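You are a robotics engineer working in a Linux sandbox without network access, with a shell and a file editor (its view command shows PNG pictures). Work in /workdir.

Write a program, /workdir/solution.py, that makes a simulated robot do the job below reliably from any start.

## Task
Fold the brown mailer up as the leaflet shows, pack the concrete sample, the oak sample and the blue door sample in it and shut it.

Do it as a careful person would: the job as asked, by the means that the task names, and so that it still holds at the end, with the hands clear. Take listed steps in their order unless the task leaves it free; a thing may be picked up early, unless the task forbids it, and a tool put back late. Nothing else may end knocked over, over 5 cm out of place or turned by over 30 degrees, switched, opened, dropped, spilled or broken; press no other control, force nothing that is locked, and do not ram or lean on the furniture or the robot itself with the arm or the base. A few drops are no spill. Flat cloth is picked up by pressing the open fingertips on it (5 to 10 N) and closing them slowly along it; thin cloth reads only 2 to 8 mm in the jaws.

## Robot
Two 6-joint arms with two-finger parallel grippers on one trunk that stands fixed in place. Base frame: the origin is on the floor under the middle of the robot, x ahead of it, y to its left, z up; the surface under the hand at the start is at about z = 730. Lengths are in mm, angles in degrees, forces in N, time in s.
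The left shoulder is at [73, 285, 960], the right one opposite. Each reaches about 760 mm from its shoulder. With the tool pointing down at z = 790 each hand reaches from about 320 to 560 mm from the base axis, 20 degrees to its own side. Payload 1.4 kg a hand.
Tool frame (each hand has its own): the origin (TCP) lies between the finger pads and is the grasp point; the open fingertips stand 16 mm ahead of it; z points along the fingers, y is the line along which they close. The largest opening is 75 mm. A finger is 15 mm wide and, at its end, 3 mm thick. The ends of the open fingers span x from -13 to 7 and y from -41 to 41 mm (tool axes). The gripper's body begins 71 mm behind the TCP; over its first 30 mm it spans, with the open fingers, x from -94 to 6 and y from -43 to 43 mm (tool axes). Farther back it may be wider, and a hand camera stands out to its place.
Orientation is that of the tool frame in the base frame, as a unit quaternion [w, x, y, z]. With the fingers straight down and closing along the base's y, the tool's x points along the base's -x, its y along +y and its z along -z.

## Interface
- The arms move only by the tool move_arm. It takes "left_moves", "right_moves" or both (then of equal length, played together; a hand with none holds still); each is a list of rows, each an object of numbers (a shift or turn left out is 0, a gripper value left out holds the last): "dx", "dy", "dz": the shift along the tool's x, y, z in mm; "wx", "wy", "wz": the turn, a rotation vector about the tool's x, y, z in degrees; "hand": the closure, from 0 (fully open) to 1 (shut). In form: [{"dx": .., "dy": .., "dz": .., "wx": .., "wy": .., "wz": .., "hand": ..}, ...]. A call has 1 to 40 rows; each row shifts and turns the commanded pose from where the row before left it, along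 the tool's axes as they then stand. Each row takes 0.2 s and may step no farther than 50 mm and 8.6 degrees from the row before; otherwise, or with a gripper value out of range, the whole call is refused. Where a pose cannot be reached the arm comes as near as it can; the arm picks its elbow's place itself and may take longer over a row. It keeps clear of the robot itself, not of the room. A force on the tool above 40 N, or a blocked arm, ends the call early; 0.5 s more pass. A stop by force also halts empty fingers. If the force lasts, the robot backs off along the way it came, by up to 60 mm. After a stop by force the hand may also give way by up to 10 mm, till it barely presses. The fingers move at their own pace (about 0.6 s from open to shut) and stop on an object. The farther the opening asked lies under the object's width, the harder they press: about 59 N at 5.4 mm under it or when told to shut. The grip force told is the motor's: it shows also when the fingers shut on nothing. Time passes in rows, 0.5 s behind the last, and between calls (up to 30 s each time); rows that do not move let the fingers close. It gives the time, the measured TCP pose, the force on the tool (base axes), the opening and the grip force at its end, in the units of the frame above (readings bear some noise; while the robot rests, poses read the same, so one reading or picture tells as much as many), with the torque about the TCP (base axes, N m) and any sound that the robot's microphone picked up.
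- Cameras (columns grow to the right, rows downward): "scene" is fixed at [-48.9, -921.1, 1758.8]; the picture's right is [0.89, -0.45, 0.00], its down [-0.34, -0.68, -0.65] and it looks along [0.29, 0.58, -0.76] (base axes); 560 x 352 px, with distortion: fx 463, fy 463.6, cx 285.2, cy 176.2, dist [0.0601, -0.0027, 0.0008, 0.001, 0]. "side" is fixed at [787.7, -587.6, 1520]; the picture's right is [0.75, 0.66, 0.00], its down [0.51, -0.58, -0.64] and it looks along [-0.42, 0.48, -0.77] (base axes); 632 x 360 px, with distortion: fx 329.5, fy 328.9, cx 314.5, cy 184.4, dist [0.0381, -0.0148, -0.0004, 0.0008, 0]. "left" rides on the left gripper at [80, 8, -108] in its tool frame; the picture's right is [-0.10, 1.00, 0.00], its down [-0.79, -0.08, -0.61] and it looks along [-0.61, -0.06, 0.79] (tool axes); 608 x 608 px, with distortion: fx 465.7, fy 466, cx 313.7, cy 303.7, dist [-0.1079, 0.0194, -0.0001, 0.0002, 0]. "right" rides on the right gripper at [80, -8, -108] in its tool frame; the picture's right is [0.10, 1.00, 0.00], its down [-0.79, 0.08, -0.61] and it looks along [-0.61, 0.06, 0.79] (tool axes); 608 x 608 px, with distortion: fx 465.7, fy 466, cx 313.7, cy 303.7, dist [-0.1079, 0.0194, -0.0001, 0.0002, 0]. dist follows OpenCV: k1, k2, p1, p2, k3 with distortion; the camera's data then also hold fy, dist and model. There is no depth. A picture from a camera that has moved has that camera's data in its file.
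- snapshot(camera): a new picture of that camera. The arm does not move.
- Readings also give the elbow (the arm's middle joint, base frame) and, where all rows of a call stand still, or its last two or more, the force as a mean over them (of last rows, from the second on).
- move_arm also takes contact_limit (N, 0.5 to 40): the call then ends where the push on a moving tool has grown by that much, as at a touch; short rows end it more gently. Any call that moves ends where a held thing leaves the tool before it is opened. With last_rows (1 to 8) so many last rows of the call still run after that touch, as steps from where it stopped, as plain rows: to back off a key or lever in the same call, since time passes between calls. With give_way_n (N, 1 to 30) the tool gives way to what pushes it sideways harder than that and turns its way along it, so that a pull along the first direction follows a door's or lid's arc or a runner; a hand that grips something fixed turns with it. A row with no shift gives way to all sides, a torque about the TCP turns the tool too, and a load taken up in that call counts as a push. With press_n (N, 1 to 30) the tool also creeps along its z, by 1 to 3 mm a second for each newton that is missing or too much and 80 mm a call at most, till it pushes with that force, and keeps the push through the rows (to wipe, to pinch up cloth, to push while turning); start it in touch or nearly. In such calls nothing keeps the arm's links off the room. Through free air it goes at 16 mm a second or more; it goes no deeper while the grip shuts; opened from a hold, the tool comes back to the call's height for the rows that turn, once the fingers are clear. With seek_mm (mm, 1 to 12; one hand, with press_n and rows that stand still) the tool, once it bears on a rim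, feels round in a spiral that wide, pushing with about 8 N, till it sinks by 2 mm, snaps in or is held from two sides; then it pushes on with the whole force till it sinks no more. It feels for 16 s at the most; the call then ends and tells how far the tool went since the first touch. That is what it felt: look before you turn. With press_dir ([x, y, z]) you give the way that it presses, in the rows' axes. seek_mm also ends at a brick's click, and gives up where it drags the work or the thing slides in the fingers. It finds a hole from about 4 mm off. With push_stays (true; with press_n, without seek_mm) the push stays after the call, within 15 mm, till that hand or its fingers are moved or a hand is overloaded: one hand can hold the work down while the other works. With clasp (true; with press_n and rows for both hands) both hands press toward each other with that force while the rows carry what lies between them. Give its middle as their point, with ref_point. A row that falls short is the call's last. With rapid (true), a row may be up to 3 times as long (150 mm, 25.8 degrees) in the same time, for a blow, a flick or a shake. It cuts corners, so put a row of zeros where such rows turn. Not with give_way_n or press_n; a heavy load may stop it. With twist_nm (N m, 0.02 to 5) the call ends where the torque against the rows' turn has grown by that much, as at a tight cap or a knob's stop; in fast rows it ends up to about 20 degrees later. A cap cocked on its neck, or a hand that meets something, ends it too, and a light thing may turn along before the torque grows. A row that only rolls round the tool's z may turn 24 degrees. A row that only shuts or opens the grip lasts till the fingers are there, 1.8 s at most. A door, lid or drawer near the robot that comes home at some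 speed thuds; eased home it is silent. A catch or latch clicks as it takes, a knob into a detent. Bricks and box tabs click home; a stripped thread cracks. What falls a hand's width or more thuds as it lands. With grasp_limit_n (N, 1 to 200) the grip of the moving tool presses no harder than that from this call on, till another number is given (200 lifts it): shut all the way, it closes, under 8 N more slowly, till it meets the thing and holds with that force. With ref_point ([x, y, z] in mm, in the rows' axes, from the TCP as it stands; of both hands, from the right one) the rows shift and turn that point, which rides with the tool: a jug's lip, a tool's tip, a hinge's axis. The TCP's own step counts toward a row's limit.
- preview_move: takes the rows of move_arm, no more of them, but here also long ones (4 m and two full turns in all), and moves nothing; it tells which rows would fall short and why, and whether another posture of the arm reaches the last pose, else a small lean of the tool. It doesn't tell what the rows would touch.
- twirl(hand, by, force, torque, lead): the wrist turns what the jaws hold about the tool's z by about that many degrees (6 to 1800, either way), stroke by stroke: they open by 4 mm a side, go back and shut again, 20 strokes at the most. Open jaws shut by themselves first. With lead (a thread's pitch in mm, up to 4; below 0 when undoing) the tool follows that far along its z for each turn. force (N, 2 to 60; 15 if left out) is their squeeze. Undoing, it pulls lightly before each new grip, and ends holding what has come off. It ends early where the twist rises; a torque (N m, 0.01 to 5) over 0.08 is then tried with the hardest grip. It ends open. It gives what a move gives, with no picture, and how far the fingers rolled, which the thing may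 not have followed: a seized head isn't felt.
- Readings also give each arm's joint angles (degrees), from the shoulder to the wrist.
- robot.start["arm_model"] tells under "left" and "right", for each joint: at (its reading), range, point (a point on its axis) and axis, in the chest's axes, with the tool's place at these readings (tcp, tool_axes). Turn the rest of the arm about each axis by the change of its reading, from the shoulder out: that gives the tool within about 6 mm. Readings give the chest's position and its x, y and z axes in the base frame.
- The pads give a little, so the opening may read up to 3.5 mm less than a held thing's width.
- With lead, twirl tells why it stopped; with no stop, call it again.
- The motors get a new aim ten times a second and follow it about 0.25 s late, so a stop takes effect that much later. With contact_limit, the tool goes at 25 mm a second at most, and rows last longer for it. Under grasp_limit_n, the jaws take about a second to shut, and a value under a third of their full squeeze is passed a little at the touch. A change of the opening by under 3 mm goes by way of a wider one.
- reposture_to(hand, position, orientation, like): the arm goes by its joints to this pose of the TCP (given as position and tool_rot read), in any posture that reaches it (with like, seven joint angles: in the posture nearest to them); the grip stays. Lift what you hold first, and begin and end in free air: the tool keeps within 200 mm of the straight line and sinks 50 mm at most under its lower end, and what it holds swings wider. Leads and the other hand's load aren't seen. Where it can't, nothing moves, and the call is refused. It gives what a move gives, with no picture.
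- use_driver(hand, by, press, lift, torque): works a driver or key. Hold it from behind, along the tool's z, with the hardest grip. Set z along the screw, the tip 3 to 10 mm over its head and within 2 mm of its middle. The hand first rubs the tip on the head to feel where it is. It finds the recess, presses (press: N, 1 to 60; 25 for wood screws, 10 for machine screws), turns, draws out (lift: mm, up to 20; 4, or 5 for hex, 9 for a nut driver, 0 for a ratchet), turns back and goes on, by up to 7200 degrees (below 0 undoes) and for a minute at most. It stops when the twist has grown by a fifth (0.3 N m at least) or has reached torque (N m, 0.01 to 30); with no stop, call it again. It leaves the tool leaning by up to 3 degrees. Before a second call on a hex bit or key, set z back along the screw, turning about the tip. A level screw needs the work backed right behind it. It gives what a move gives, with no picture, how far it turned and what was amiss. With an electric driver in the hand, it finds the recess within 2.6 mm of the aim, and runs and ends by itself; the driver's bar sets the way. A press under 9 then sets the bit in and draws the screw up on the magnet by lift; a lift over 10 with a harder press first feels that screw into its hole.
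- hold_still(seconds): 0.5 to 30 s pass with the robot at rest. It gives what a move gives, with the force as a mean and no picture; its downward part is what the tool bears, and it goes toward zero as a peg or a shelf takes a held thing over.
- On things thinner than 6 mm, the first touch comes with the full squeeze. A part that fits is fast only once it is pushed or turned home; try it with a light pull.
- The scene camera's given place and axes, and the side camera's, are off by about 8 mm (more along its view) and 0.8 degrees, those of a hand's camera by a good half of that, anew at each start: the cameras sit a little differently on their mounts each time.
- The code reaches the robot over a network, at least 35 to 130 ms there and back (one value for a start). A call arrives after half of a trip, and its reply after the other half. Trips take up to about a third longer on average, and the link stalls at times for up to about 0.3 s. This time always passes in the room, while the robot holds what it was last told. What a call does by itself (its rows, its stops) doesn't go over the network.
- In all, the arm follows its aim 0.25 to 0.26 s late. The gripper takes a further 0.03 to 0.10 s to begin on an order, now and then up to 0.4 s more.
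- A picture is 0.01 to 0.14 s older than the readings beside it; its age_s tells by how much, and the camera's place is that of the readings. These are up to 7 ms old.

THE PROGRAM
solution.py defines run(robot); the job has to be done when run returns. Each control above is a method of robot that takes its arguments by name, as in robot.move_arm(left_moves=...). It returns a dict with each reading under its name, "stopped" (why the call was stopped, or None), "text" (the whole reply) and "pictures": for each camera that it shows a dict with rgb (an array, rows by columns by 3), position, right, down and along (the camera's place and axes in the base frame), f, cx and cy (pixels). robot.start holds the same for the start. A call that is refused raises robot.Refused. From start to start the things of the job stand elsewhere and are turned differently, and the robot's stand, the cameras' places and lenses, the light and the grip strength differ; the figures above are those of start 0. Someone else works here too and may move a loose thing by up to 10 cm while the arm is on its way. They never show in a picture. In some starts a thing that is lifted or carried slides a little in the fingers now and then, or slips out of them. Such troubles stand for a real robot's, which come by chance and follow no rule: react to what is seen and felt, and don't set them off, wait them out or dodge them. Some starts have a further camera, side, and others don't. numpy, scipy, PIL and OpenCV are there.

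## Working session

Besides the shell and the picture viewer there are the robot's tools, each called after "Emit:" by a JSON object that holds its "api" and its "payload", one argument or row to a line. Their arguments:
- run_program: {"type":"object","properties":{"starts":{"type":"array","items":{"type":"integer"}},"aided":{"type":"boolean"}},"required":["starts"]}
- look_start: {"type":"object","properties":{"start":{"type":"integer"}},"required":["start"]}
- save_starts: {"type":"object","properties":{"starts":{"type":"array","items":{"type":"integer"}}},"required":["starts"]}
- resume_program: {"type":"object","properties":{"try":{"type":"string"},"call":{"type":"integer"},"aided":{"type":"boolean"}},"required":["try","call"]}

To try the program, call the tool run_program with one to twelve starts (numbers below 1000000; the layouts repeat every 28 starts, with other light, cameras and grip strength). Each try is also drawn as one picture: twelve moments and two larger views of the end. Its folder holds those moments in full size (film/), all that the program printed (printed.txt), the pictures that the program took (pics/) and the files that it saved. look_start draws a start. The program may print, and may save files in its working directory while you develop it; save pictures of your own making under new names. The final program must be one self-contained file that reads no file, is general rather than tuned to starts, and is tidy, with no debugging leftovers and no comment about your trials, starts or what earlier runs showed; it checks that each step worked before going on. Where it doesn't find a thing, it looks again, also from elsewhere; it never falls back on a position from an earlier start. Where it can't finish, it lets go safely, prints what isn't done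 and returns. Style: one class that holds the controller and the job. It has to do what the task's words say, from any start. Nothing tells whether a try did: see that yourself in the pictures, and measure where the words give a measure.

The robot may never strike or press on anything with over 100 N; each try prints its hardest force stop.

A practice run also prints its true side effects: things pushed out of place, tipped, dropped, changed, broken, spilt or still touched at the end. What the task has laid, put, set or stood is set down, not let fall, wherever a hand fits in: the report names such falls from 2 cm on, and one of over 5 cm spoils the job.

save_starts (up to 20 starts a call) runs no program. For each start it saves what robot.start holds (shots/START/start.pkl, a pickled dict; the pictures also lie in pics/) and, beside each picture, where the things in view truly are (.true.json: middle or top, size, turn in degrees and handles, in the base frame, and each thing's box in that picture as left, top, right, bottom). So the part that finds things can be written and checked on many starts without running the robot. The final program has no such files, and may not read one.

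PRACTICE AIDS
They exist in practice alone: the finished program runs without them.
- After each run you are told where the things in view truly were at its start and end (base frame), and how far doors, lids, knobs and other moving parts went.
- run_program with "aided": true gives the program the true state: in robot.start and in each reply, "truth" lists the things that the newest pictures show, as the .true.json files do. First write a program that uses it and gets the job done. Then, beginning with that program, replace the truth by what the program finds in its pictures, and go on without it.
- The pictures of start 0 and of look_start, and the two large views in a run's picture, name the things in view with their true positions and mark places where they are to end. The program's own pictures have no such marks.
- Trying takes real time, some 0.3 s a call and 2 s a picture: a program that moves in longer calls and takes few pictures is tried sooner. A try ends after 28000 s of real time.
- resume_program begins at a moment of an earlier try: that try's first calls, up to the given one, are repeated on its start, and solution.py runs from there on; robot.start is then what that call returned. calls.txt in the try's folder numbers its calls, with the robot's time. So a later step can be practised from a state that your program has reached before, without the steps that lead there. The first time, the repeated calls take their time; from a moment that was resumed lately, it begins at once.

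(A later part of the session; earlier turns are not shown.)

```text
truly, parts that move: brown mailer right lid wing turns from 90 (shut) to 0 (open) degrees: 0 at the start, 0 to 171 on the way, 90.5 at the end; brown mailer right back ear turns from 90 (shut) to 0 (open) degrees: 0 at the start, -1.2 to 153.2 on the way, 89.6 at the end; brown mailer lid turns from 90 (shut) to 0 (open) degrees: 0 at the start, -20.6 to 91.2 on the way, 91.2 at the end; brown mailer tuck flap turns from 90 (shut) to 0 (open) degrees: -0 at the start, -0 to 121.8 on the way, 88.4 at the end; brown mailer back wall turns from 90 (shut) to 0 (open) degrees: -0 at the start, -0 to 91.1 on the way, 91 at the end; brown mailer right outer wall turns from 90 (shut) to 0 (open) degrees: 0 at the start, -0.4 to 90.3 on the way, 89.7 at the end; brown mailer right wall top turns from 90 (shut) to 0 (open) degrees: 0 at the start, -0.3 to 98.5 on the way, 84.1 at the end; brown mailer right inner wall turns from 90 (shut) to 0 (open) degrees: 0 at the start, 0 to 111.3 on the way, 95.3 at the end
While I tried to move the samples out of the blank's way: stopped in row 5 (left hand): the held thing left the tool; the commanded pose is now the measured one
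The mailer is folded, packed and shut.

start 139: the program ran to its end; ended at 1035 s after 584 calls; force stops 0; side effects: none; picture: runs/079_start139/film.png
truly, at the start (base frame, mm): brown mailer middle [351.0, -55.0, 731.0], turned -109.0 degrees; concrete sample middle [277.0, 188.0, 738.0], turned 74.0 degrees; brown mailer inside top [355.0, -57.0, 733.0], turned -109.0 degrees; oak sample middle [433.0, 278.0, 738.0], turned 119.0 degrees; blue door sample middle [617.0, 131.0, 738.0], turned 152.0 degrees; brown mailer left inner wall middle [422.0, 152.0, 731.0], turned to 0.0 degrees (shut 90.0, open 0.0); brown mailer left wall top middle [409.0, 115.0, 731.0], turned to 0.0 degrees (shut 90.0, open 0.0); brown mailer left front ear middle [301.0, 97.0, 731.0], turned to -0.0 degrees (shut 90.0, open 0.0); brown mailer left outer wall middle [396.0, 77.0, 731.0], turned to 0.0 degrees (shut 90.0, open 0.0); soap nozzle middle [411.0, 361.0, 742.0], turned 80.0 degrees; spout trim ring middle [320.0, 375.0, 736.0], turned -90.0 degrees; brown mailer front wall middle [259.0, -24.0, 731.0], turned to 0.0 degrees (shut 90.0, open 0.0); spout bush middle [250.0, 375.0, 747.0], turned -90.0 degrees; swivel spout middle [459.0, 437.0, 842.0], turned 50.0 degrees; brown mailer right front ear middle [219.0, -145.0, 731.0], turned to -0.0 degrees (shut 90.0, open 0.0); brown mailer left back ear middle [484.0, 35.0, 731.0], turned to 0.0 degrees (shut 90.0, open 0.0)
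truly, at the end (base frame, mm): brown mailer middle [390.0, -40.0, 731.0], turned -90.0 degrees; concrete sample middle [389.0, -99.0, 741.0], turned 93.0 degrees; brown mailer inside top [394.0, -40.0, 733.0], turned -90.0 degrees; oak sample middle [394.0, 22.0, 741.0], turned 82.0 degrees; blue door sample middle [392.0, -40.0, 741.0], turned 90.0 degrees; brown mailer left wall top middle [391.0, 61.0, 805.0], turned to 81.8 degrees (shut 90.0, open 0.0); brown mailer left front ear middle [355.0, 61.0, 768.0], turned to 89.5 degrees (shut 90.0, open 0.0); brown mailer left lid wing middle [392.0, 53.0, 775.0], turned to 89.5 degrees (shut 90.0, open 0.0); brown mailer left outer wall middle [391.0, 64.0, 768.0], turned to 89.7 degrees (shut 90.0, open 0.0); brown mailer left inner wall middle [391.0, 57.0, 770.0], turned to 97.6 degrees (shut 90.0, open 0.0); brown mailer right wall top middle [390.0, -140.0, 805.0], turned to 83.3 degrees (shut 90.0, open 0.0); brown mailer lid middle [391.0, -40.0, 802.0], turned to 91.2 degrees (shut 90.0, open 0.0); brown mailer left back ear middle [424.0, 60.0, 766.0], turned to 89.6 degrees (shut 90.0, open 0.0); brown mailer front wall middle [327.0, -39.0, 768.0], turned to 86.1 degrees (shut 90.0, open 0.0); brown mailer right front ear middle [353.0, -139.0, 768.0], turned to 89.5 degrees (shut 90.0, open 0.0); brown mailer tuck flap middle [331.0, -39.0, 767.0], turned to 88.4 degrees (shut 90.0, open 0.0)
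truly, parts that move: brown mailer left inner wall turns from 90 (shut) to 0 (open) degrees: 0 at the start, 0 to 111.3 on the way, 97.6 at the end; brown mailer left wall top turns from 90 (shut) to 0 (open) degrees: 0 at the start, -0.8 to 96.7 on the way, 81.8 at the end; brown mailer left front ear turns from 90 (shut) to 0 (open) degrees: -0 at the start, -26.5 to 147.9 on the way, 89.5 at the end; brown mailer left outer wall turns from 90 (shut) to 0 (open) degrees: 0 at the start, -0.2 to 90.3 on the way, 89.7 at the end; brown mailer front wall turns from 90 (shut) to 0 (open) degrees: 0 at the start, 0 to 146.2 on the way, 86.1 at the end; brown mailer right front ear turns from 90 (shut) to 0 (open) degrees: -0 at the start, -26.5 to 151 on the way, 89.5 at the end; brown mailer left back ear turns from 90 (shut) to 0 (open) degrees: 0 at the start, -3.7 to 154.4 on the way, 89.6 at the end; brown mailer right inner wall turns from 90 (shut) to 0 (open) degrees: 0 at the start, -0.1 to 112.5 on the way, 96.1 at the end
The mailer is folded, packed and shut.

start 140: the program ran to its end; ended at 1142 s after 649 calls; force stops 1, the hardest at 40 N; side effects: none; picture: runs/079_start140/film.png
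truly, at the start (base frame, mm): brown mailer middle [299.0, -319.0, 731.0], turned -90.0 degrees; concrete sample middle [238.0, 81.0, 738.0], turned -58.0 degrees; brown mailer inside top [303.0, -319.0, 733.0], turned -90.0 degrees; oak sample middle [533.0, 192.0, 738.0], turned 119.0 degrees; blue door sample middle [241.0, -21.0, 738.0], turned -65.0 degrees; brown mailer left inner wall middle [299.0, -100.0, 731.0], turned to 0.0 degrees (shut 90.0, open 0.0); brown mailer left outer wall middle [299.0, -179.0, 731.0], turned to 0.0 degrees (shut 90.0, open 0.0); brown mailer back wall middle [397.0, -320.0, 731.0], turned to -0.0 degrees (shut 90.0, open 0.0); brown mailer left back ear middle [395.0, -192.0, 731.0], turned to 0.0 degrees (shut 90.0, open 0.0); brown mailer left wall top middle [299.0, -140.0, 731.0], turned to 0.0 degrees (shut 90.0, open 0.0); brown mailer front wall middle [201.0, -319.0, 731.0], turned to 0.0 degrees (shut 90.0, open 0.0); brown mailer left front ear middle [202.0, -192.0, 731.0], turned to -0.0 degrees (shut 90.0, open 0.0); brown mailer lid middle [493.0, -320.0, 731.0], turned to -0.0 degrees (shut 90.0, open 0.0); brown mailer left lid wing middle [493.0, -200.0, 731.0], turned to 0.0 degrees (shut 90.0, open 0.0); brown mailer right back ear middle [395.0, -447.0, 731.0], turned to 0.0 degrees (shut 90.0, open 0.0); brown mailer right outer wall middle [299.0, -459.0, 731.0], turned to 0.0 degrees (shut 90.0, open 0.0)
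truly, at the end (base frame, mm): brown mailer middle [388.0, -46.0, 731.0], turned -89.0 degrees; concrete sample middle [381.0, -103.0, 741.0], turned 93.0 degrees; brown mailer inside top [392.0, -46.0, 733.0], turned -89.0 degrees; oak sample middle [387.0, 15.0, 741.0], turned 86.0 degrees; blue door sample middle [384.0, -44.0, 741.0], turned 91.0 degrees; brown mailer left wall top middle [386.0, 54.0, 805.0], turned to 81.8 degrees (shut 90.0, open 0.0); brown mailer left front ear middle [350.0, 53.0, 768.0], turned to 89.5 degrees (shut 90.0, open 0.0); brown mailer left lid wing middle [388.0, 45.0, 775.0], turned to 90.7 degrees (shut 90.0, open 0.0); brown mailer right wall top middle [389.0, -147.0, 805.0], turned to 84.8 degrees (shut 90.0, open 0.0); brown mailer left outer wall middle [386.0, 57.0, 768.0], turned to 89.7 degrees (shut 90.0, open 0.0); brown mailer left inner wall middle [386.0, 50.0, 770.0], turned to 97.6 degrees (shut 90.0, open 0.0); brown mailer lid middle [388.0, -46.0, 802.0], turned to 91.2 degrees (shut 90.0, open 0.0); brown mailer left back ear middle [419.0, 54.0, 766.0], turned to 89.6 degrees (shut 90.0, open 0.0); swivel spout middle [409.0, 387.0, 842.0], turned 50.0 degrees; brown mailer right front ear middle [353.0, -147.0, 768.0], turned to 89.5 degrees (shut 90.0, open 0.0); brown mailer front wall middle [324.0, -47.0, 768.0], turned to 86.5 degrees (shut 90.0, open 0.0)
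truly, parts that move: brown mailer left inner wall turns from 90 (shut) to 0 (open) degrees: 0 at the start, -0.1 to 111.1 on the way, 97.6 at the end; brown mailer left outer wall turns from 90 (shut) to 0 (open) degrees: 0 at the start, -0.4 to 90.3 on the way, 89.7 at the end; brown mailer back wall turns from 90 (shut) to 0 (open) degrees: -0 at the start, -0 to 91.1 on the way, 91 at the end; brown mailer left back ear turns from 90 (shut) to 0 (open) degrees: 0 at the start, -3.5 to 153.8 on the way, 89.6 at the end; brown mailer left wall top turns from 90 (shut) to 0 (open) degrees: 0 at the start, -1 to 96.3 on the way, 81.8 at the end; brown mailer front wall turns from 90 (shut) to 0 (open) degrees: 0 at the start, 0 to 147.3 on the way, 86.5 at the end; brown mailer left front ear turns from 90 (shut) to 0 (open) degrees: -0 at the start, -27.9 to 146.8 on the way, 89.5 at the end; brown mailer lid turns from 90 (shut) to 0 (open) degrees: -0 at the start, -20.3 to 91.2 on the way, 91.2 at the end
While I tried to move the mailer: stopped in row 6 (right hand): the force on the tool passed its limit at 40 N (the readings are from after the stop); the commanded pose is now the measured one
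The mailer is folded, packed and shut.

start 141: the program ran to its end; ended at 1270 s after 715 calls; force stops 0; side effects: none; picture: runs/079_start141/film.png
truly, at the start (base frame, mm): brown mailer middle [300.0, -241.0, 731.0], turned -83.0 degrees; concrete sample middle [301.0, 103.0, 738.0], turned 117.0 degrees; brown mailer inside top [304.0, -241.0, 733.0], turned -83.0 degrees; oak sample middle [421.0, 29.0, 738.0], turned 101.0 degrees; blue door sample middle [414.0, 224.0, 738.0], turned 171.0 degrees; brown mailer left inner wall middle [274.0, -24.0, 731.0], turned to 0.0 degrees (shut 90.0, open 0.0); brown mailer back wall middle [398.0, -229.0, 731.0], turned to 0.0 degrees (shut 90.0, open 0.0); brown mailer left wall top middle [278.0, -63.0, 731.0], turned to 0.0 degrees (shut 90.0, open 0.0); brown mailer left back ear middle [381.0, -103.0, 731.0], turned to 0.0 degrees (shut 90.0, open 0.0); brown mailer left outer wall middle [283.0, -102.0, 731.0], turned to 0.0 degrees (shut 90.0, open 0.0); brown mailer front wall middle [203.0, -253.0, 731.0], turned to -0.0 degrees (shut 90.0, open 0.0); brown mailer lid middle [493.0, -217.0, 731.0], turned to 0.0 degrees (shut 90.0, open 0.0); brown mailer left front ear middle [189.0, -126.0, 731.0], turned to 0.0 degrees (shut 90.0, open 0.0); brown mailer right back ear middle [412.0, -356.0, 731.0], turned to 0.0 degrees (shut 90.0, open 0.0); brown mailer right outer wall middle [318.0, -380.0, 731.0], turned to 0.0 degrees (shut 90.0, open 0.0); brown mailer left lid wing middle [479.0, -99.0, 731.0], turned to 0.0 degrees (shut 90.0, open 0.0)
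truly, at the end (base frame, mm): brown mailer middle [390.0, -41.0, 731.0], turned -90.0 degrees; concrete sample middle [385.0, -99.0, 741.0], turned 94.0 degrees; brown mailer inside top [394.0, -41.0, 733.0], turned -90.0 degrees; oak sample middle [381.0, 22.0, 741.0], turned 86.0 degrees; blue door sample middle [378.0, -41.0, 741.0], turned 91.0 degrees; brown mailer left wall top middle [389.0, 60.0, 805.0], turned to 82.5 degrees (shut 90.0, open 0.0); brown mailer left front ear middle [353.0, 60.0, 768.0], turned to 89.5 degrees (shut 90.0, open 0.0); brown mailer left lid wing middle [391.0, 52.0, 775.0], turned to 89.2 degrees (shut 90.0, open 0.0); brown mailer left outer wall middle [389.0, 63.0, 768.0], turned to 89.7 degrees (shut 90.0, open 0.0); brown mailer left inner wall middle [389.0, 56.0, 769.0], turned to 96.9 degrees (shut 90.0, open 0.0); brown mailer right wall top middle [390.0, -141.0, 805.0], turned to 83.3 degrees (shut 90.0, open 0.0); brown mailer lid middle [390.0, -41.0, 802.0], turned to 91.2 degrees (shut 90.0, open 0.0); brown mailer left back ear middle [423.0, 60.0, 766.0], turned to 89.6 degrees (shut 90.0, open 0.0); brown mailer front wall middle [326.0, -41.0, 768.0], turned to 86.4 degrees (shut 90.0, open 0.0); brown mailer tuck flap middle [331.0, -41.0, 767.0], turned to 88.4 degrees (shut 90.0, open 0.0); brown mailer right front ear middle [354.0, -141.0, 768.0], turned to 89.5 degrees (shut 90.0, open 0.0)
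truly, parts that move: brown mailer left inner wall turns from 90 (shut) to 0 (open) degrees: 0 at the start, 0 to 111.2 on the way, 96.9 at the end; brown mailer back wall turns from 90 (shut) to 0 (open) degrees: 0 at the start, 0 to 91.1 on the way, 91 at the end; brown mailer left wall top turns from 90 (shut) to 0 (open) degrees: 0 at the start, -0.9 to 98.2 on the way, 82.5 at the end; brown mailer left back ear turns from 90 (shut) to 0 (open) degrees: 0 at the start, -3.8 to 153.6 on the way, 89.6 at the end; brown mailer left outer wall turns from 90 (shut) to 0 (open) degrees: 0 at the start, -0.1 to 90.3 on the way, 89.7 at the end; brown mailer front wall turns from 90 (shut) to 0 (open) degrees: -0 at the start, -0 to 146.6 on the way, 86.4 at the end; brown mailer lid turns from 90 (shut) to 0 (open) degrees: 0 at the start, -21.8 to 91.2 on the way, 91.2 at the end; brown mailer left front ear turns from 90 (shut) to 0 (open) degrees: 0 at the start, -27.9 to 151.7 on the way, 89.5 at the end
While I tried to pack the samples: the concrete sample is not where it was
While I tried to pack the samples: the concrete sample is not where it was
The mailer is folded, packed and shut.

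start 142: the program ran to its end; ended at 1147 s after 656 calls; force stops 0; side effects: none; picture: runs/079_start142/film.png
truly, at the start (base frame, mm): brown mailer middle [371.0, -163.0, 731.0], turned -134.0 degrees; concrete sample middle [338.0, 134.0, 738.0], turned -70.0 degrees; brown mailer inside top [374.0, -166.0, 733.0], turned -134.0 degrees; oak sample middle [457.0, 250.0, 738.0], turned 119.0 degrees; blue door sample middle [453.0, 146.0, 738.0], turned -57.0 degrees; brown mailer front wall middle [300.0, -95.0, 731.0], turned to 0.0 degrees (shut 90.0, open 0.0); brown mailer back wall middle [441.0, -231.0, 731.0], turned to -0.0 degrees (shut 90.0, open 0.0); brown mailer left outer wall middle [468.0, -62.0, 731.0], turned to 0.0 degrees (shut 90.0, open 0.0); brown mailer right outer wall middle [274.0, -264.0, 731.0], turned to -0.0 degrees (shut 90.0, open 0.0); brown mailer left front ear middle [390.0, -4.0, 731.0], turned to -0.0 degrees (shut 90.0, open 0.0); brown mailer right front ear middle [213.0, -188.0, 731.0], turned to -0.0 degrees (shut 90.0, open 0.0); brown mailer left back ear middle [529.0, -138.0, 731.0], turned to 0.0 degrees (shut 90.0, open 0.0); brown mailer right back ear middle [352.0, -322.0, 731.0], turned to 0.0 degrees (shut 90.0, open 0.0); brown mailer left wall top middle [495.0, -33.0, 731.0], turned to 0.0 degrees (shut 90.0, open 0.0); brown mailer right wall top middle [246.0, -293.0, 731.0], turned to 0.0 degrees (shut 90.0, open 0.0); brown mailer lid middle [511.0, -298.0, 731.0], turned to -0.0 degrees (shut 90.0, open 0.0)
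truly, at the end (base frame, mm): brown mailer middle [392.0, -43.0, 731.0], turned -90.0 degrees; concrete sample middle [393.0, -100.0, 741.0], turned -85.0 degrees; brown mailer inside top [396.0, -43.0, 733.0], turned -90.0 degrees; oak sample middle [394.0, 20.0, 741.0], turned 85.0 degrees; blue door sample middle [393.0, -41.0, 741.0], turned -90.0 degrees; brown mailer left wall top middle [392.0, 58.0, 805.0], turned to 81.9 degrees (shut 90.0, open 0.0); brown mailer left front ear middle [355.0, 57.0, 769.0], turned to 89.5 degrees (shut 90.0, open 0.0); brown mailer right wall top middle [392.0, -143.0, 805.0], turned to 83.2 degrees (shut 90.0, open 0.0); brown mailer left lid wing middle [393.0, 50.0, 775.0], turned to 89.2 degrees (shut 90.0, open 0.0); brown mailer left outer wall middle [392.0, 61.0, 768.0], turned to 89.7 degrees (shut 90.0, open 0.0); brown mailer left inner wall middle [392.0, 54.0, 769.0], turned to 97.4 degrees (shut 90.0, open 0.0); brown mailer lid middle [392.0, -43.0, 802.0], turned to 91.2 degrees (shut 90.0, open 0.0); brown mailer left back ear middle [425.0, 57.0, 766.0], turned to 89.6 degrees (shut 90.0, open 0.0); brown mailer right front ear middle [355.0, -143.0, 769.0], turned to 89.5 degrees (shut 90.0, open 0.0); brown mailer front wall middle [328.0, -43.0, 768.0], turned to 85.9 degrees (shut 90.0, open 0.0); brown mailer tuck flap middle [333.0, -43.0, 767.0], turned to 88.4 degrees (shut 90.0, open 0.0)
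truly, parts that move: brown mailer front wall turns from 90 (shut) to 0 (open) degrees: 0 at the start, -0.1 to 144.2 on the way, 85.9 at the end; brown mailer back wall turns from 90 (shut) to 0 (open) degrees: -0 at the start, -0 to 91.1 on the way, 91 at the end; brown mailer left outer wall turns from 90 (shut) to 0 (open) degrees: 0 at the start, -0.1 to 90.3 on the way, 89.7 at the end; brown mailer right outer wall turns from 90 (shut) to 0 (open) degrees: -0 at the start, -0.1 to 90.4 on the way, 89.7 at the end; brown mailer left front ear turns from 90 (shut) to 0 (open) degrees: -0 at the start, -20.8 to 148.3 on the way, 89.5 at the end; brown mailer right front ear turns from 90 (shut) to 0 (open) degrees: -0 at the start, -20.8 to 149.4 on the way, 89.5 at the end; brown mailer left back ear turns from 90 (shut) to 0 (open) degrees: 0 at the start, -3.8 to 151.8 on the way, 89.6 at the end; brown mailer right back ear turns from 90 (shut) to 0 (open) degrees: 0 at the start, -1.3 to 153.1 on the way, 89.6 at the end
While I tried to pack the samples: stopped in row 15 (left hand): the held thing left the tool; the commanded pose is now the measured one
The mailer is folded, packed and shut.

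start 143: the program ran to its end; ended at 1190 s after 652 calls; force stops 0; side effects: none; picture: runs/079_start143/film.png
truly, at the start (base frame, mm): brown mailer middle [388.0, -143.0, 731.0], turned -88.0 degrees; concrete sample middle [453.0, 296.0, 738.0], turned 178.0 degrees; brown mailer inside top [392.0, -142.0, 733.0], turned -88.0 degrees; oak sample middle [617.0, 293.0, 738.0], turned -176.0 degrees; blue door sample middle [530.0, 110.0, 738.0], turned -57.0 degrees; brown mailer front wall middle [290.0, -145.0, 731.0], turned to 0.0 degrees (shut 90.0, open 0.0); brown mailer left front ear middle [287.0, -18.0, 731.0], turned to -0.0 degrees (shut 90.0, open 0.0); brown mailer left outer wall middle [383.0, -3.0, 731.0], turned to 0.0 degrees (shut 90.0, open 0.0); brown mailer left wall top middle [382.0, 37.0, 731.0], turned to 0.0 degrees (shut 90.0, open 0.0); brown mailer back wall middle [486.0, -140.0, 731.0], turned to -0.0 degrees (shut 90.0, open 0.0); brown mailer left back ear middle [480.0, -12.0, 731.0], turned to 0.0 degrees (shut 90.0, open 0.0); brown mailer left inner wall middle [381.0, 77.0, 731.0], turned to 0.0 degrees (shut 90.0, open 0.0); soap pump flange middle [370.0, 525.0, 760.0], turned -90.0 degrees; brown mailer right front ear middle [295.0, -273.0, 731.0], turned to -0.0 degrees (shut 90.0, open 0.0); spout bush middle [350.0, 425.0, 747.0], turned -90.0 degrees; brown mailer right outer wall middle [392.0, -282.0, 731.0], turned to -0.0 degrees (shut 90.0, open 0.0)
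truly, at the end (base frame, mm): brown mailer middle [393.0, -44.0, 731.0], turned -91.0 degrees; concrete sample middle [389.0, -105.0, 741.0], turned -91.0 degrees; brown mailer inside top [397.0, -44.0, 733.0], turned -91.0 degrees; oak sample middle [396.0, 17.0, 741.0], turned 84.0 degrees; blue door sample middle [392.0, -44.0, 741.0], turned -91.0 degrees; brown mailer left wall top middle [394.0, 56.0, 805.0], turned to 83.5 degrees (shut 90.0, open 0.0); brown mailer left front ear middle [358.0, 57.0, 768.0], turned to 89.5 degrees (shut 90.0, open 0.0); brown mailer right wall top middle [392.0, -144.0, 805.0], turned to 84.7 degrees (shut 90.0, open 0.0); brown mailer left lid wing middle [395.0, 48.0, 775.0], turned to 91.0 degrees (shut 90.0, open 0.0); brown mailer left outer wall middle [394.0, 60.0, 768.0], turned to 89.7 degrees (shut 90.0, open 0.0); brown mailer left inner wall middle [394.0, 53.0, 769.0], turned to 95.9 degrees (shut 90.0, open 0.0); brown mailer lid middle [393.0, -44.0, 802.0], turned to 91.2 degrees (shut 90.0, open 0.0); brown mailer right front ear middle [356.0, -143.0, 768.0], turned to 89.5 degrees (shut 90.0, open 0.0); brown mailer left back ear middle [428.0, 56.0, 766.0], turned to 89.6 degrees (shut 90.0, open 0.0); brown mailer front wall middle [329.0, -43.0, 768.0], turned to 86.4 degrees (shut 90.0, open 0.0); brown mailer right outer wall middle [392.0, -147.0, 768.0], turned to 89.6 degrees (shut 90.0, open 0.0)
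truly, parts that move: brown mailer front wall turns from 90 (shut) to 0 (open) degrees: 0 at the start, 0 to 146.9 on the way, 86.4 at the end; brown mailer left front ear turns from 90 (shut) to 0 (open) degrees: -0 at the start, -27.9 to 147 on the way, 89.5 at the end; brown mailer left outer wall turns from 90 (shut) to 0 (open) degrees: 0 at the start, -0.1 to 90.4 on the way, 89.7 at the end; brown mailer left wall top turns from 90 (shut) to 0 (open) degrees: 0 at the start, -0.9 to 98.3 on the way, 83.5 at the end; brown mailer back wall turns from 90 (shut) to 0 (open) degrees: -0 at the start, -0 to 91.1 on the way, 91 at the end; brown mailer left back ear turns from 90 (shut) to 0 (open) degrees: 0 at the start, -3.8 to 154.4 on the way, 89.6 at the end; brown mailer left inner wall turns from 90 (shut) to 0 (open) degrees: 0 at the start, 0 to 111.7 on the way, 95.9 at the end; brown mailer right front ear turns from 90 (shut) to 0 (open) degrees: -0 at the start, -27.9 to 150 on the way, 89.5 at the end
While I tried to move the samples out of the blank's way: stopped in row 9 (left hand): the held thing left the tool; the commanded pose is now the measured one
The finger slipped off a flap's edge.
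While I tried to pack the samples: stopped in row 20 (left hand): the held thing left the tool; the commanded pose is now the measured one
The mailer is folded, packed and shut.

start 144: the program ran to its end; ended at 1097 s after 634 calls; force stops 2, the hardest at 40 N; side effects: none; picture: runs/079_start144/film.png
truly, at the start (base frame, mm): brown mailer middle [307.0, -159.0, 731.0], turned -109.0 degrees; concrete sample middle [397.0, 180.0, 738.0], turned 155.0 degrees; brown mailer inside top [311.0, -161.0, 733.0], turned -109.0 degrees; oak sample middle [273.0, 120.0, 738.0], turned 178.0 degrees; blue door sample middle [256.0, 253.0, 738.0], turned -64.0 degrees; brown mailer left inner wall middle [377.0, 48.0, 731.0], turned to 0.0 degrees (shut 90.0, open 0.0); brown mailer left wall top middle [365.0, 11.0, 731.0], turned to 0.0 degrees (shut 90.0, open 0.0); brown mailer left outer wall middle [352.0, -27.0, 731.0], turned to 0.0 degrees (shut 90.0, open 0.0); brown mailer left front ear middle [256.0, -7.0, 731.0], turned to -0.0 degrees (shut 90.0, open 0.0); brown mailer front wall middle [214.0, -128.0, 731.0], turned to 0.0 degrees (shut 90.0, open 0.0); soap nozzle middle [411.0, 361.0, 742.0], turned 80.0 degrees; spout trim ring middle [320.0, 375.0, 736.0], turned -90.0 degrees; brown mailer left back ear middle [439.0, -70.0, 731.0], turned to 0.0 degrees (shut 90.0, open 0.0); swivel spout middle [459.0, 437.0, 842.0], turned 50.0 degrees; spout bush middle [250.0, 375.0, 747.0], turned -90.0 degrees; brown mailer right front ear middle [174.0, -249.0, 731.0], turned to -0.0 degrees (shut 90.0, open 0.0)
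truly, at the end (base frame, mm): brown mailer middle [390.0, -40.0, 731.0], turned -91.0 degrees; concrete sample middle [387.0, -98.0, 741.0], turned 92.0 degrees; brown mailer inside top [394.0, -41.0, 733.0], turned -91.0 degrees; oak sample middle [388.0, 23.0, 741.0], turned -97.0 degrees; blue door sample middle [387.0, -39.0, 741.0], turned -92.0 degrees; brown mailer left wall top middle [391.0, 60.0, 805.0], turned to 81.9 degrees (shut 90.0, open 0.0); brown mailer left front ear middle [355.0, 60.0, 768.0], turned to 89.5 degrees (shut 90.0, open 0.0); brown mailer left lid wing middle [392.0, 52.0, 775.0], turned to 89.2 degrees (shut 90.0, open 0.0); brown mailer right wall top middle [389.0, -141.0, 805.0], turned to 83.9 degrees (shut 90.0, open 0.0); brown mailer left outer wall middle [391.0, 63.0, 768.0], turned to 89.7 degrees (shut 90.0, open 0.0); brown mailer left inner wall middle [391.0, 56.0, 769.0], turned to 97.5 degrees (shut 90.0, open 0.0); brown mailer lid middle [390.0, -40.0, 802.0], turned to 91.2 degrees (shut 90.0, open 0.0); brown mailer left back ear middle [424.0, 59.0, 766.0], turned to 89.6 degrees (shut 90.0, open 0.0); brown mailer right front ear middle [353.0, -140.0, 768.0], turned to 89.5 degrees (shut 90.0, open 0.0); brown mailer front wall middle [326.0, -40.0, 768.0], turned to 86.5 degrees (shut 90.0, open 0.0); brown mailer tuck flap middle [331.0, -40.0, 767.0], turned to 88.4 degrees (shut 90.0, open 0.0)
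truly, parts that move: brown mailer left inner wall turns from 90 (shut) to 0 (open) degrees: 0 at the start, 0 to 110.8 on the way, 97.5 at the end; brown mailer left wall top turns from 90 (shut) to 0 (open) degrees: 0 at the start, -0.9 to 98.3 on the way, 81.9 at the end; brown mailer left outer wall turns from 90 (shut) to 0 (open) degrees: 0 at the start, -0.1 to 90.4 on the way, 89.7 at the end; brown mailer left front ear turns from 90 (shut) to 0 (open) degrees: -0 at the start, -27.9 to 149 on the way, 89.5 at the end; brown mailer front wall turns from 90 (shut) to 0 (open) degrees: 0 at the start, -0.1 to 147.1 on the way, 86.5 at the end; brown mailer left back ear turns from 90 (shut) to 0 (open) degrees: 0 at the start, -3.6 to 155.8 on the way, 89.6 at the end; brown mailer right front ear turns from 90 (shut) to 0 (open) degrees: -0 at the start, -27.9 to 150.9 on the way, 89.5 at the end; brown mailer right outer wall turns from 90 (shut) to 0 (open) degrees: -0 at the start, -0.1 to 90.3 on the way, 89.7 at the end
While I tried to move the mailer: stopped in row 24 (left hand): the force on the tool passed its limit at 40 N (the readings are from after the stop); the commanded pose is now the measured one
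While I tried to move the mailer: stopped in row 23 (left hand): the force on the tool passed its limit at 40 N (the readings are from after the stop); the commanded pose is now the measured one
The mailer is folded, packed and shut.

start 145: the program ran to its end; ended at 1217 s after 691 calls; force stops 0; side effects: none; picture: runs/079_start145/film.png
truly, at the start (base frame, mm): brown mailer middle [262.0, -132.0, 731.0], turned -101.0 degrees; concrete sample middle [279.0, 171.0, 738.0], turned -28.0 degrees; brown mailer inside top [266.0, -132.0, 733.0], turned -101.0 degrees; oak sample middle [193.0, 134.0, 738.0], turned -168.0 degrees; blue door sample middle [443.0, 108.0, 738.0], turned -116.0 degrees; brown mailer back wall middle [358.0, -150.0, 731.0], turned to -0.0 degrees (shut 90.0, open 0.0); brown mailer right back ear middle [333.0, -275.0, 731.0], turned to 0.0 degrees (shut 90.0, open 0.0); brown mailer left inner wall middle [302.0, 84.0, 731.0], turned to 0.0 degrees (shut 90.0, open 0.0); brown mailer lid middle [453.0, -167.0, 731.0], turned to -0.0 degrees (shut 90.0, open 0.0); brown mailer left wall top middle [295.0, 45.0, 731.0], turned to 0.0 degrees (shut 90.0, open 0.0); brown mailer right lid wing middle [431.0, -285.0, 731.0], turned to 0.0 degrees (shut 90.0, open 0.0); brown mailer right outer wall middle [236.0, -269.0, 731.0], turned to 0.0 degrees (shut 90.0, open 0.0); brown mailer left outer wall middle [287.0, 6.0, 731.0], turned to 0.0 degrees (shut 90.0, open 0.0); brown mailer left back ear middle [380.0, -24.0, 731.0], turned to 0.0 degrees (shut 90.0, open 0.0); brown mailer right wall top middle [229.0, -309.0, 731.0], turned to 0.0 degrees (shut 90.0, open 0.0); brown mailer left lid wing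 middle [475.0, -50.0, 731.0], turned to 0.0 degrees (shut 90.0, open 0.0)
truly, at the end (base frame, mm): brown mailer middle [390.0, -38.0, 731.0], turned -91.0 degrees; concrete sample middle [387.0, -100.0, 741.0], turned -87.0 degrees; brown mailer inside top [394.0, -38.0, 733.0], turned -91.0 degrees; oak sample middle [375.0, 20.0, 741.0], turned -84.0 degrees; blue door sample middle [387.0, -40.0, 741.0], turned -89.0 degrees; brown mailer left wall top middle [391.0, 62.0, 805.0], turned to 81.6 degrees (shut 90.0, open 0.0); brown mailer left front ear middle [355.0, 62.0, 768.0], turned to 89.5 degrees (shut 90.0, open 0.0); brown mailer left lid wing middle [392.0, 54.0, 775.0], turned to 90.7 degrees (shut 90.0, open 0.0); brown mailer left outer wall middle [391.0, 65.0, 768.0], turned to 89.7 degrees (shut 90.0, open 0.0); brown mailer left inner wall middle [391.0, 58.0, 770.0], turned to 97.8 degrees (shut 90.0, open 0.0); brown mailer right wall top middle [389.0, -138.0, 805.0], turned to 83.3 degrees (shut 90.0, open 0.0); brown mailer lid middle [390.0, -38.0, 802.0], turned to 91.2 degrees (shut 90.0, open 0.0); brown mailer left back ear middle [424.0, 62.0, 766.0], turned to 89.6 degrees (shut 90.0, open 0.0); brown mailer front wall middle [326.0, -37.0, 768.0], turned to 86.6 degrees (shut 90.0, open 0.0); brown mailer tuck flap middle [331.0, -37.0, 767.0], turned to 88.4 degrees (shut 90.0, open 0.0); brown mailer right front ear middle [353.0, -138.0, 768.0], turned to 89.5 degrees (shut 90.0, open 0.0)
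truly, parts that move: brown mailer back wall turns from 90 (shut) to 0 (open) degrees: -0 at the start, -0 to 91.1 on the way, 91 at the end; brown mailer right back ear turns from 90 (shut) to 0 (open) degrees: 0 at the start, -1.2 to 155.8 on the way, 89.6 at the end; brown mailer left inner wall turns from 90 (shut) to 0 (open) degrees: 0 at the start, 0 to 110.9 on the way, 97.8 at the end; brown mailer lid turns from 90 (shut) to 0 (open) degrees: -0 at the start, -21 to 91.2 on the way, 91.2 at the end; brown mailer left wall top turns from 90 (shut) to 0 (open) degrees: 0 at the start, -0.9 to 96.3 on the way, 81.6 at the end; brown mailer right lid wing turns from 90 (shut) to 0 (open) degrees: 0 at the start, 0 to 172 on the way, 91.7 at the end; brown mailer right outer wall turns from 90 (shut) to 0 (open) degrees: 0 at the start, -0.1 to 90.4 on the way, 89.7 at the end; brown mailer left outer wall turns from 90 (shut) to 0 (open) degrees: 0 at the start, -0.1 to 90.4 on the way, 89.7 at the end
While I tried to move the samples out of the blank's way: stopped in row 9 (left hand): the held thing left the tool; the commanded pose is now the measured one
While I tried to pack the samples: a pose was out of reach
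While I tried to pack the samples: a pose was out of reach
The mailer is folded, packed and shut.

start 146: the program ran to its end; ended at 1084 s after 611 calls; force stops 0; side effects: none; picture: runs/079_start146/film.png
truly, at the start (base frame, mm): brown mailer middle [425.0, -40.0, 731.0], turned -154.0 degrees; concrete sample middle [386.0, 170.0, 738.0], turned -98.0 degrees; brown mailer inside top [426.0, -44.0, 733.0], turned -154.0 degrees; oak sample middle [492.0, 190.0, 738.0], turned -113.0 degrees; blue door sample middle [433.0, 324.0, 738.0], turned -47.0 degrees; brown mailer right outer wall middle [299.0, -102.0, 731.0], turned to -0.0 degrees (shut 90.0, open 0.0); brown mailer right wall top middle [263.0, -119.0, 731.0], turned to 0.0 degrees (shut 90.0, open 0.0); brown mailer right front ear middle [267.0, -9.0, 731.0], turned to -0.0 degrees (shut 90.0, open 0.0); brown mailer right back ear middle [352.0, -183.0, 731.0], turned to 0.0 degrees (shut 90.0, open 0.0); brown mailer right inner wall middle [228.0, -136.0, 731.0], turned to 0.0 degrees (shut 90.0, open 0.0); brown mailer front wall middle [382.0, 48.0, 731.0], turned to 0.0 degrees (shut 90.0, open 0.0); brown mailer back wall middle [468.0, -128.0, 731.0], turned to -0.0 degrees (shut 90.0, open 0.0); soap nozzle middle [411.0, 411.0, 742.0], turned 80.0 degrees; spout trim ring middle [320.0, 425.0, 736.0], turned -90.0 degrees; swivel spout middle [459.0, 487.0, 842.0], turned 50.0 degrees; brown mailer left front ear middle [497.0, 103.0, 731.0], turned to -0.0 degrees (shut 90.0, open 0.0)
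truly, at the end (base frame, mm): brown mailer middle [390.0, -37.0, 731.0], turned -90.0 degrees; concrete sample middle [388.0, -99.0, 741.0], turned -85.0 degrees; brown mailer inside top [394.0, -37.0, 733.0], turned -90.0 degrees; oak sample middle [389.0, 21.0, 741.0], turned -96.0 degrees; blue door sample middle [390.0, -40.0, 741.0], turned -92.0 degrees; brown mailer left wall top middle [391.0, 64.0, 805.0], turned to 83.8 degrees (shut 90.0, open 0.0); brown mailer left front ear middle [355.0, 64.0, 768.0], turned to 89.5 degrees (shut 90.0, open 0.0); brown mailer left lid wing middle [392.0, 55.0, 775.0], turned to 89.9 degrees (shut 90.0, open 0.0); brown mailer left outer wall middle [391.0, 67.0, 768.0], turned to 89.7 degrees (shut 90.0, open 0.0); brown mailer left inner wall middle [391.0, 60.0, 769.0], turned to 95.6 degrees (shut 90.0, open 0.0); brown mailer right wall top middle [390.0, -137.0, 805.0], turned to 83.9 degrees (shut 90.0, open 0.0); brown mailer lid middle [391.0, -37.0, 802.0], turned to 91.2 degrees (shut 90.0, open 0.0); brown mailer left back ear middle [424.0, 63.0, 766.0], turned to 89.6 degrees (shut 90.0, open 0.0); brown mailer front wall middle [327.0, -36.0, 768.0], turned to 86.3 degrees (shut 90.0, open 0.0); brown mailer tuck flap middle [331.0, -36.0, 767.0], turned to 88.4 degrees (shut 90.0, open 0.0); brown mailer right front ear middle [354.0, -137.0, 768.0], turned to 89.5 degrees (shut 90.0, open 0.0)
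truly, parts that move: brown mailer right outer wall turns from 90 (shut) to 0 (open) degrees: -0 at the start, -0.1 to 90.3 on the way, 89.7 at the end; brown mailer right wall top turns from 90 (shut) to 0 (open) degrees: 0 at the start, -0.1 to 98.4 on the way, 83.9 at the end; brown mailer right front ear turns from 90 (shut) to 0 (open) degrees: -0 at the start, -27.9 to 150 on the way, 89.5 at the end; brown mailer right back ear turns from 90 (shut) to 0 (open) degrees: 0 at the start, -1.2 to 155.5 on the way, 89.6 at the end; brown mailer right inner wall turns from 90 (shut) to 0 (open) degrees: 0 at the start, -0.1 to 110.6 on the way, 95.5 at the end; brown mailer front wall turns from 90 (shut) to 0 (open) degrees: 0 at the start, 0 to 146.9 on the way, 86.3 at the end; brown mailer back wall turns from 90 (shut) to 0 (open) degrees: -0 at the start, -0 to 91.1 on the way, 91 at the end; brown mailer left front ear turns from 90 (shut) to 0 (open) degrees: -0 at the start, -27.9 to 150 on the way, 89.5 at the end
While I tried to move the samples out of the blank's way: stopped in row 4 (left hand): the held thing left the tool; the commanded pose is now the measured one
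The mailer is folded, packed and shut.

start 147: the program ran to its end; ended at 1169 s after 672 calls; force stops 3, the hardest at 40 N; side effects: none; picture: runs/079_start147/film.png
truly, at the start (base frame, mm): brown mailer middle [437.0, -193.0, 731.0], turned -83.0 degrees; concrete sample middle [428.0, 236.0, 738.0], turned 26.0 degrees; brown mailer inside top [441.0, -193.0, 733.0], turned -83.0 degrees; oak sample middle [634.0, 52.0, 738.0], turned 16.0 degrees; blue door sample middle [624.0, 214.0, 738.0], turned -116.0 degrees; brown mailer left inner wall middle [410.0, 24.0, 731.0], turned to 0.0 degrees (shut 90.0, open 0.0); brown mailer left wall top middle [415.0, -15.0, 731.0], turned to 0.0 degrees (shut 90.0, open 0.0); brown mailer left front ear middle [326.0, -79.0, 731.0], turned to -0.0 degrees (shut 90.0, open 0.0); brown mailer left outer wall middle [420.0, -54.0, 731.0], turned to 0.0 degrees (shut 90.0, open 0.0); brown mailer front wall middle [340.0, -205.0, 731.0], turned to 0.0 degrees (shut 90.0, open 0.0); brown mailer left back ear middle [517.0, -55.0, 731.0], turned to 0.0 degrees (shut 90.0, open 0.0); brown mailer right front ear middle [357.0, -332.0, 731.0], turned to -0.0 degrees (shut 90.0, open 0.0); spout bush middle [400.0, 375.0, 747.0], turned -90.0 degrees; brown mailer back wall middle [535.0, -181.0, 731.0], turned to -0.0 degrees (shut 90.0, open 0.0); brown mailer right outer wall middle [454.0, -332.0, 731.0], turned to -0.0 degrees (shut 90.0, open 0.0); spout trim ring middle [470.0, 375.0, 736.0], turned -90.0 degrees
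truly, at the end (base frame, mm): brown mailer middle [394.0, -43.0, 731.0], turned -91.0 degrees; concrete sample middle [386.0, -104.0, 741.0], turned 90.0 degrees; brown mailer inside top [398.0, -43.0, 733.0], turned -91.0 degrees; oak sample middle [393.0, 16.0, 741.0], turned 84.0 degrees; blue door sample middle [391.0, -45.0, 741.0], turned -91.0 degrees; brown mailer left wall top middle [395.0, 58.0, 805.0], turned to 82.1 degrees (shut 90.0, open 0.0); brown mailer left front ear middle [360.0, 58.0, 768.0], turned to 89.5 degrees (shut 90.0, open 0.0); brown mailer right wall top middle [392.0, -143.0, 805.0], turned to 83.2 degrees (shut 90.0, open 0.0); brown mailer left lid wing middle [396.0, 49.0, 775.0], turned to 90.9 degrees (shut 90.0, open 0.0); brown mailer left outer wall middle [395.0, 61.0, 768.0], turned to 89.7 degrees (shut 90.0, open 0.0); brown mailer left inner wall middle [395.0, 54.0, 769.0], turned to 97.3 degrees (shut 90.0, open 0.0); brown mailer right front ear middle [356.0, -142.0, 768.0], turned to 89.5 degrees (shut 90.0, open 0.0); brown mailer lid middle [394.0, -43.0, 802.0], turned to 91.2 degrees (shut 90.0, open 0.0); brown mailer left back ear middle [429.0, 57.0, 766.0], turned to 89.6 degrees (shut 90.0, open 0.0); brown mailer right outer wall middle [392.0, -146.0, 768.0], turned to 89.7 degrees (shut 90.0, open 0.0); brown mailer right lid wing middle [394.0, -134.0, 775.0], turned to 90.1 degrees (shut 90.0, open 0.0)
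truly, parts that move: brown mailer left inner wall turns from 90 (shut) to 0 (open) degrees: 0 at the start, -0.1 to 111.9 on the way, 97.3 at the end; brown mailer left wall top turns from 90 (shut) to 0 (open) degrees: 0 at the start, -0.8 to 98 on the way, 82.1 at the end; brown mailer left front ear turns from 90 (shut) to 0 (open) degrees: -0 at the start, -27.9 to 148 on the way, 89.5 at the end; brown mailer left outer wall turns from 90 (shut) to 0 (open) degrees: 0 at the start, -0.5 to 90.4 on the way, 89.7 at the end; brown mailer front wall turns from 90 (shut) to 0 (open) degrees: 0 at the start, -0.1 to 146.9 on the way, 86.6 at the end; brown mailer left back ear turns from 90 (shut) to 0 (open) degrees: 0 at the start, -3.6 to 156.1 on the way, 89.6 at the end; brown mailer right front ear turns from 90 (shut) to 0 (open) degrees: -0 at the start, -27.9 to 150.1 on the way, 89.5 at the end; brown mailer back wall turns from 90 (shut) to 0 (open) degrees: -0 at the start, -0.1 to 91.1 on the way, 91 at the end
While I tried to move the samples out of the blank's way: stopped in row 2 (left hand): the force on the tool passed its limit at 40 N (the readings are from after the stop); the commanded pose is now the measured one
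While I tried to move the mailer: stopped in row 4 (right hand): the force on the tool passed its limit at 40 N (the readings are from after the stop); the commanded pose is now the measured one
While I tried to move the mailer: stopped in row 9 (right hand): the force on the tool passed its limit at 40 N (the readings are from after the stop); the commanded pose is now the measured one
The mailer is folded, packed and shut.
```

```bash
cd /workdir; ls; cmp solution.py dev/final_b.py && echo same; wc -l dev/core.py dev/model.py dev/see.py dev/plan.py dev/ctl.py dev/job.py; cat runs/079_start137/printed.txt | tail -30; tail -40 runs/079_start137/calls.txt | cut -c1-220
```

```text
dev
good_067.py
pics
runs
shots
solution.py
start0
t1.py
t2.py
same
  218 dev/core.py
  120 dev/model.py
  276 dev/see.py
   98 dev/plan.py
  397 dev/ctl.py
  783 dev/job.py
 1892 total
While I tried to roll the right side wall: a pose was out of reach
While I tried to roll the right side wall: a pose was out of reach
While I tried to roll the right side wall: a pose was out of reach
Stopped: I could not roll the right side wall. Not done: folding the mailer, packing the samples, shutting the mailer.
350 659.8 s snapshot
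351 659.9 s snapshot
352 663.1 s move_arm
353 664.5 s move_arm
354 666.2 s move_arm
355 669.1 s move_arm
356 672.0 s move_arm
357 672.9 s reposture_to
358 674.7 s move_arm
359 676.1 s move_arm
360 677.5 s move_arm
361 678.7 s reposture_to
362 679.8 s move_arm
363 680.8 s move_arm
364 682.5 s move_arm
365 685.5 s move_arm
366 686.4 s reposture_to
367 691.2 s move_arm
368 692.0 s reposture_to
369 692.1 s snapshot
370 692.3 s snapshot
371 695.5 s move_arm
372 697.0 s move_arm
373 698.2 s move_arm
374 701.1 s move_arm
375 703.9 s move_arm
376 704.8 s reposture_to
377 706.6 s move_arm
378 707.7 s move_arm
379 709.1 s move_arm
380 710.0 s reposture_to
381 710.8 s move_arm
382 711.9 s move_arm
383 713.5 s move_arm
384 716.6 s move_arm
385 717.4 s reposture_to
386 722.2 s move_arm
387 723.1 s reposture_to
388 723.2 s snapshot
389 723.4 s snapshot
```

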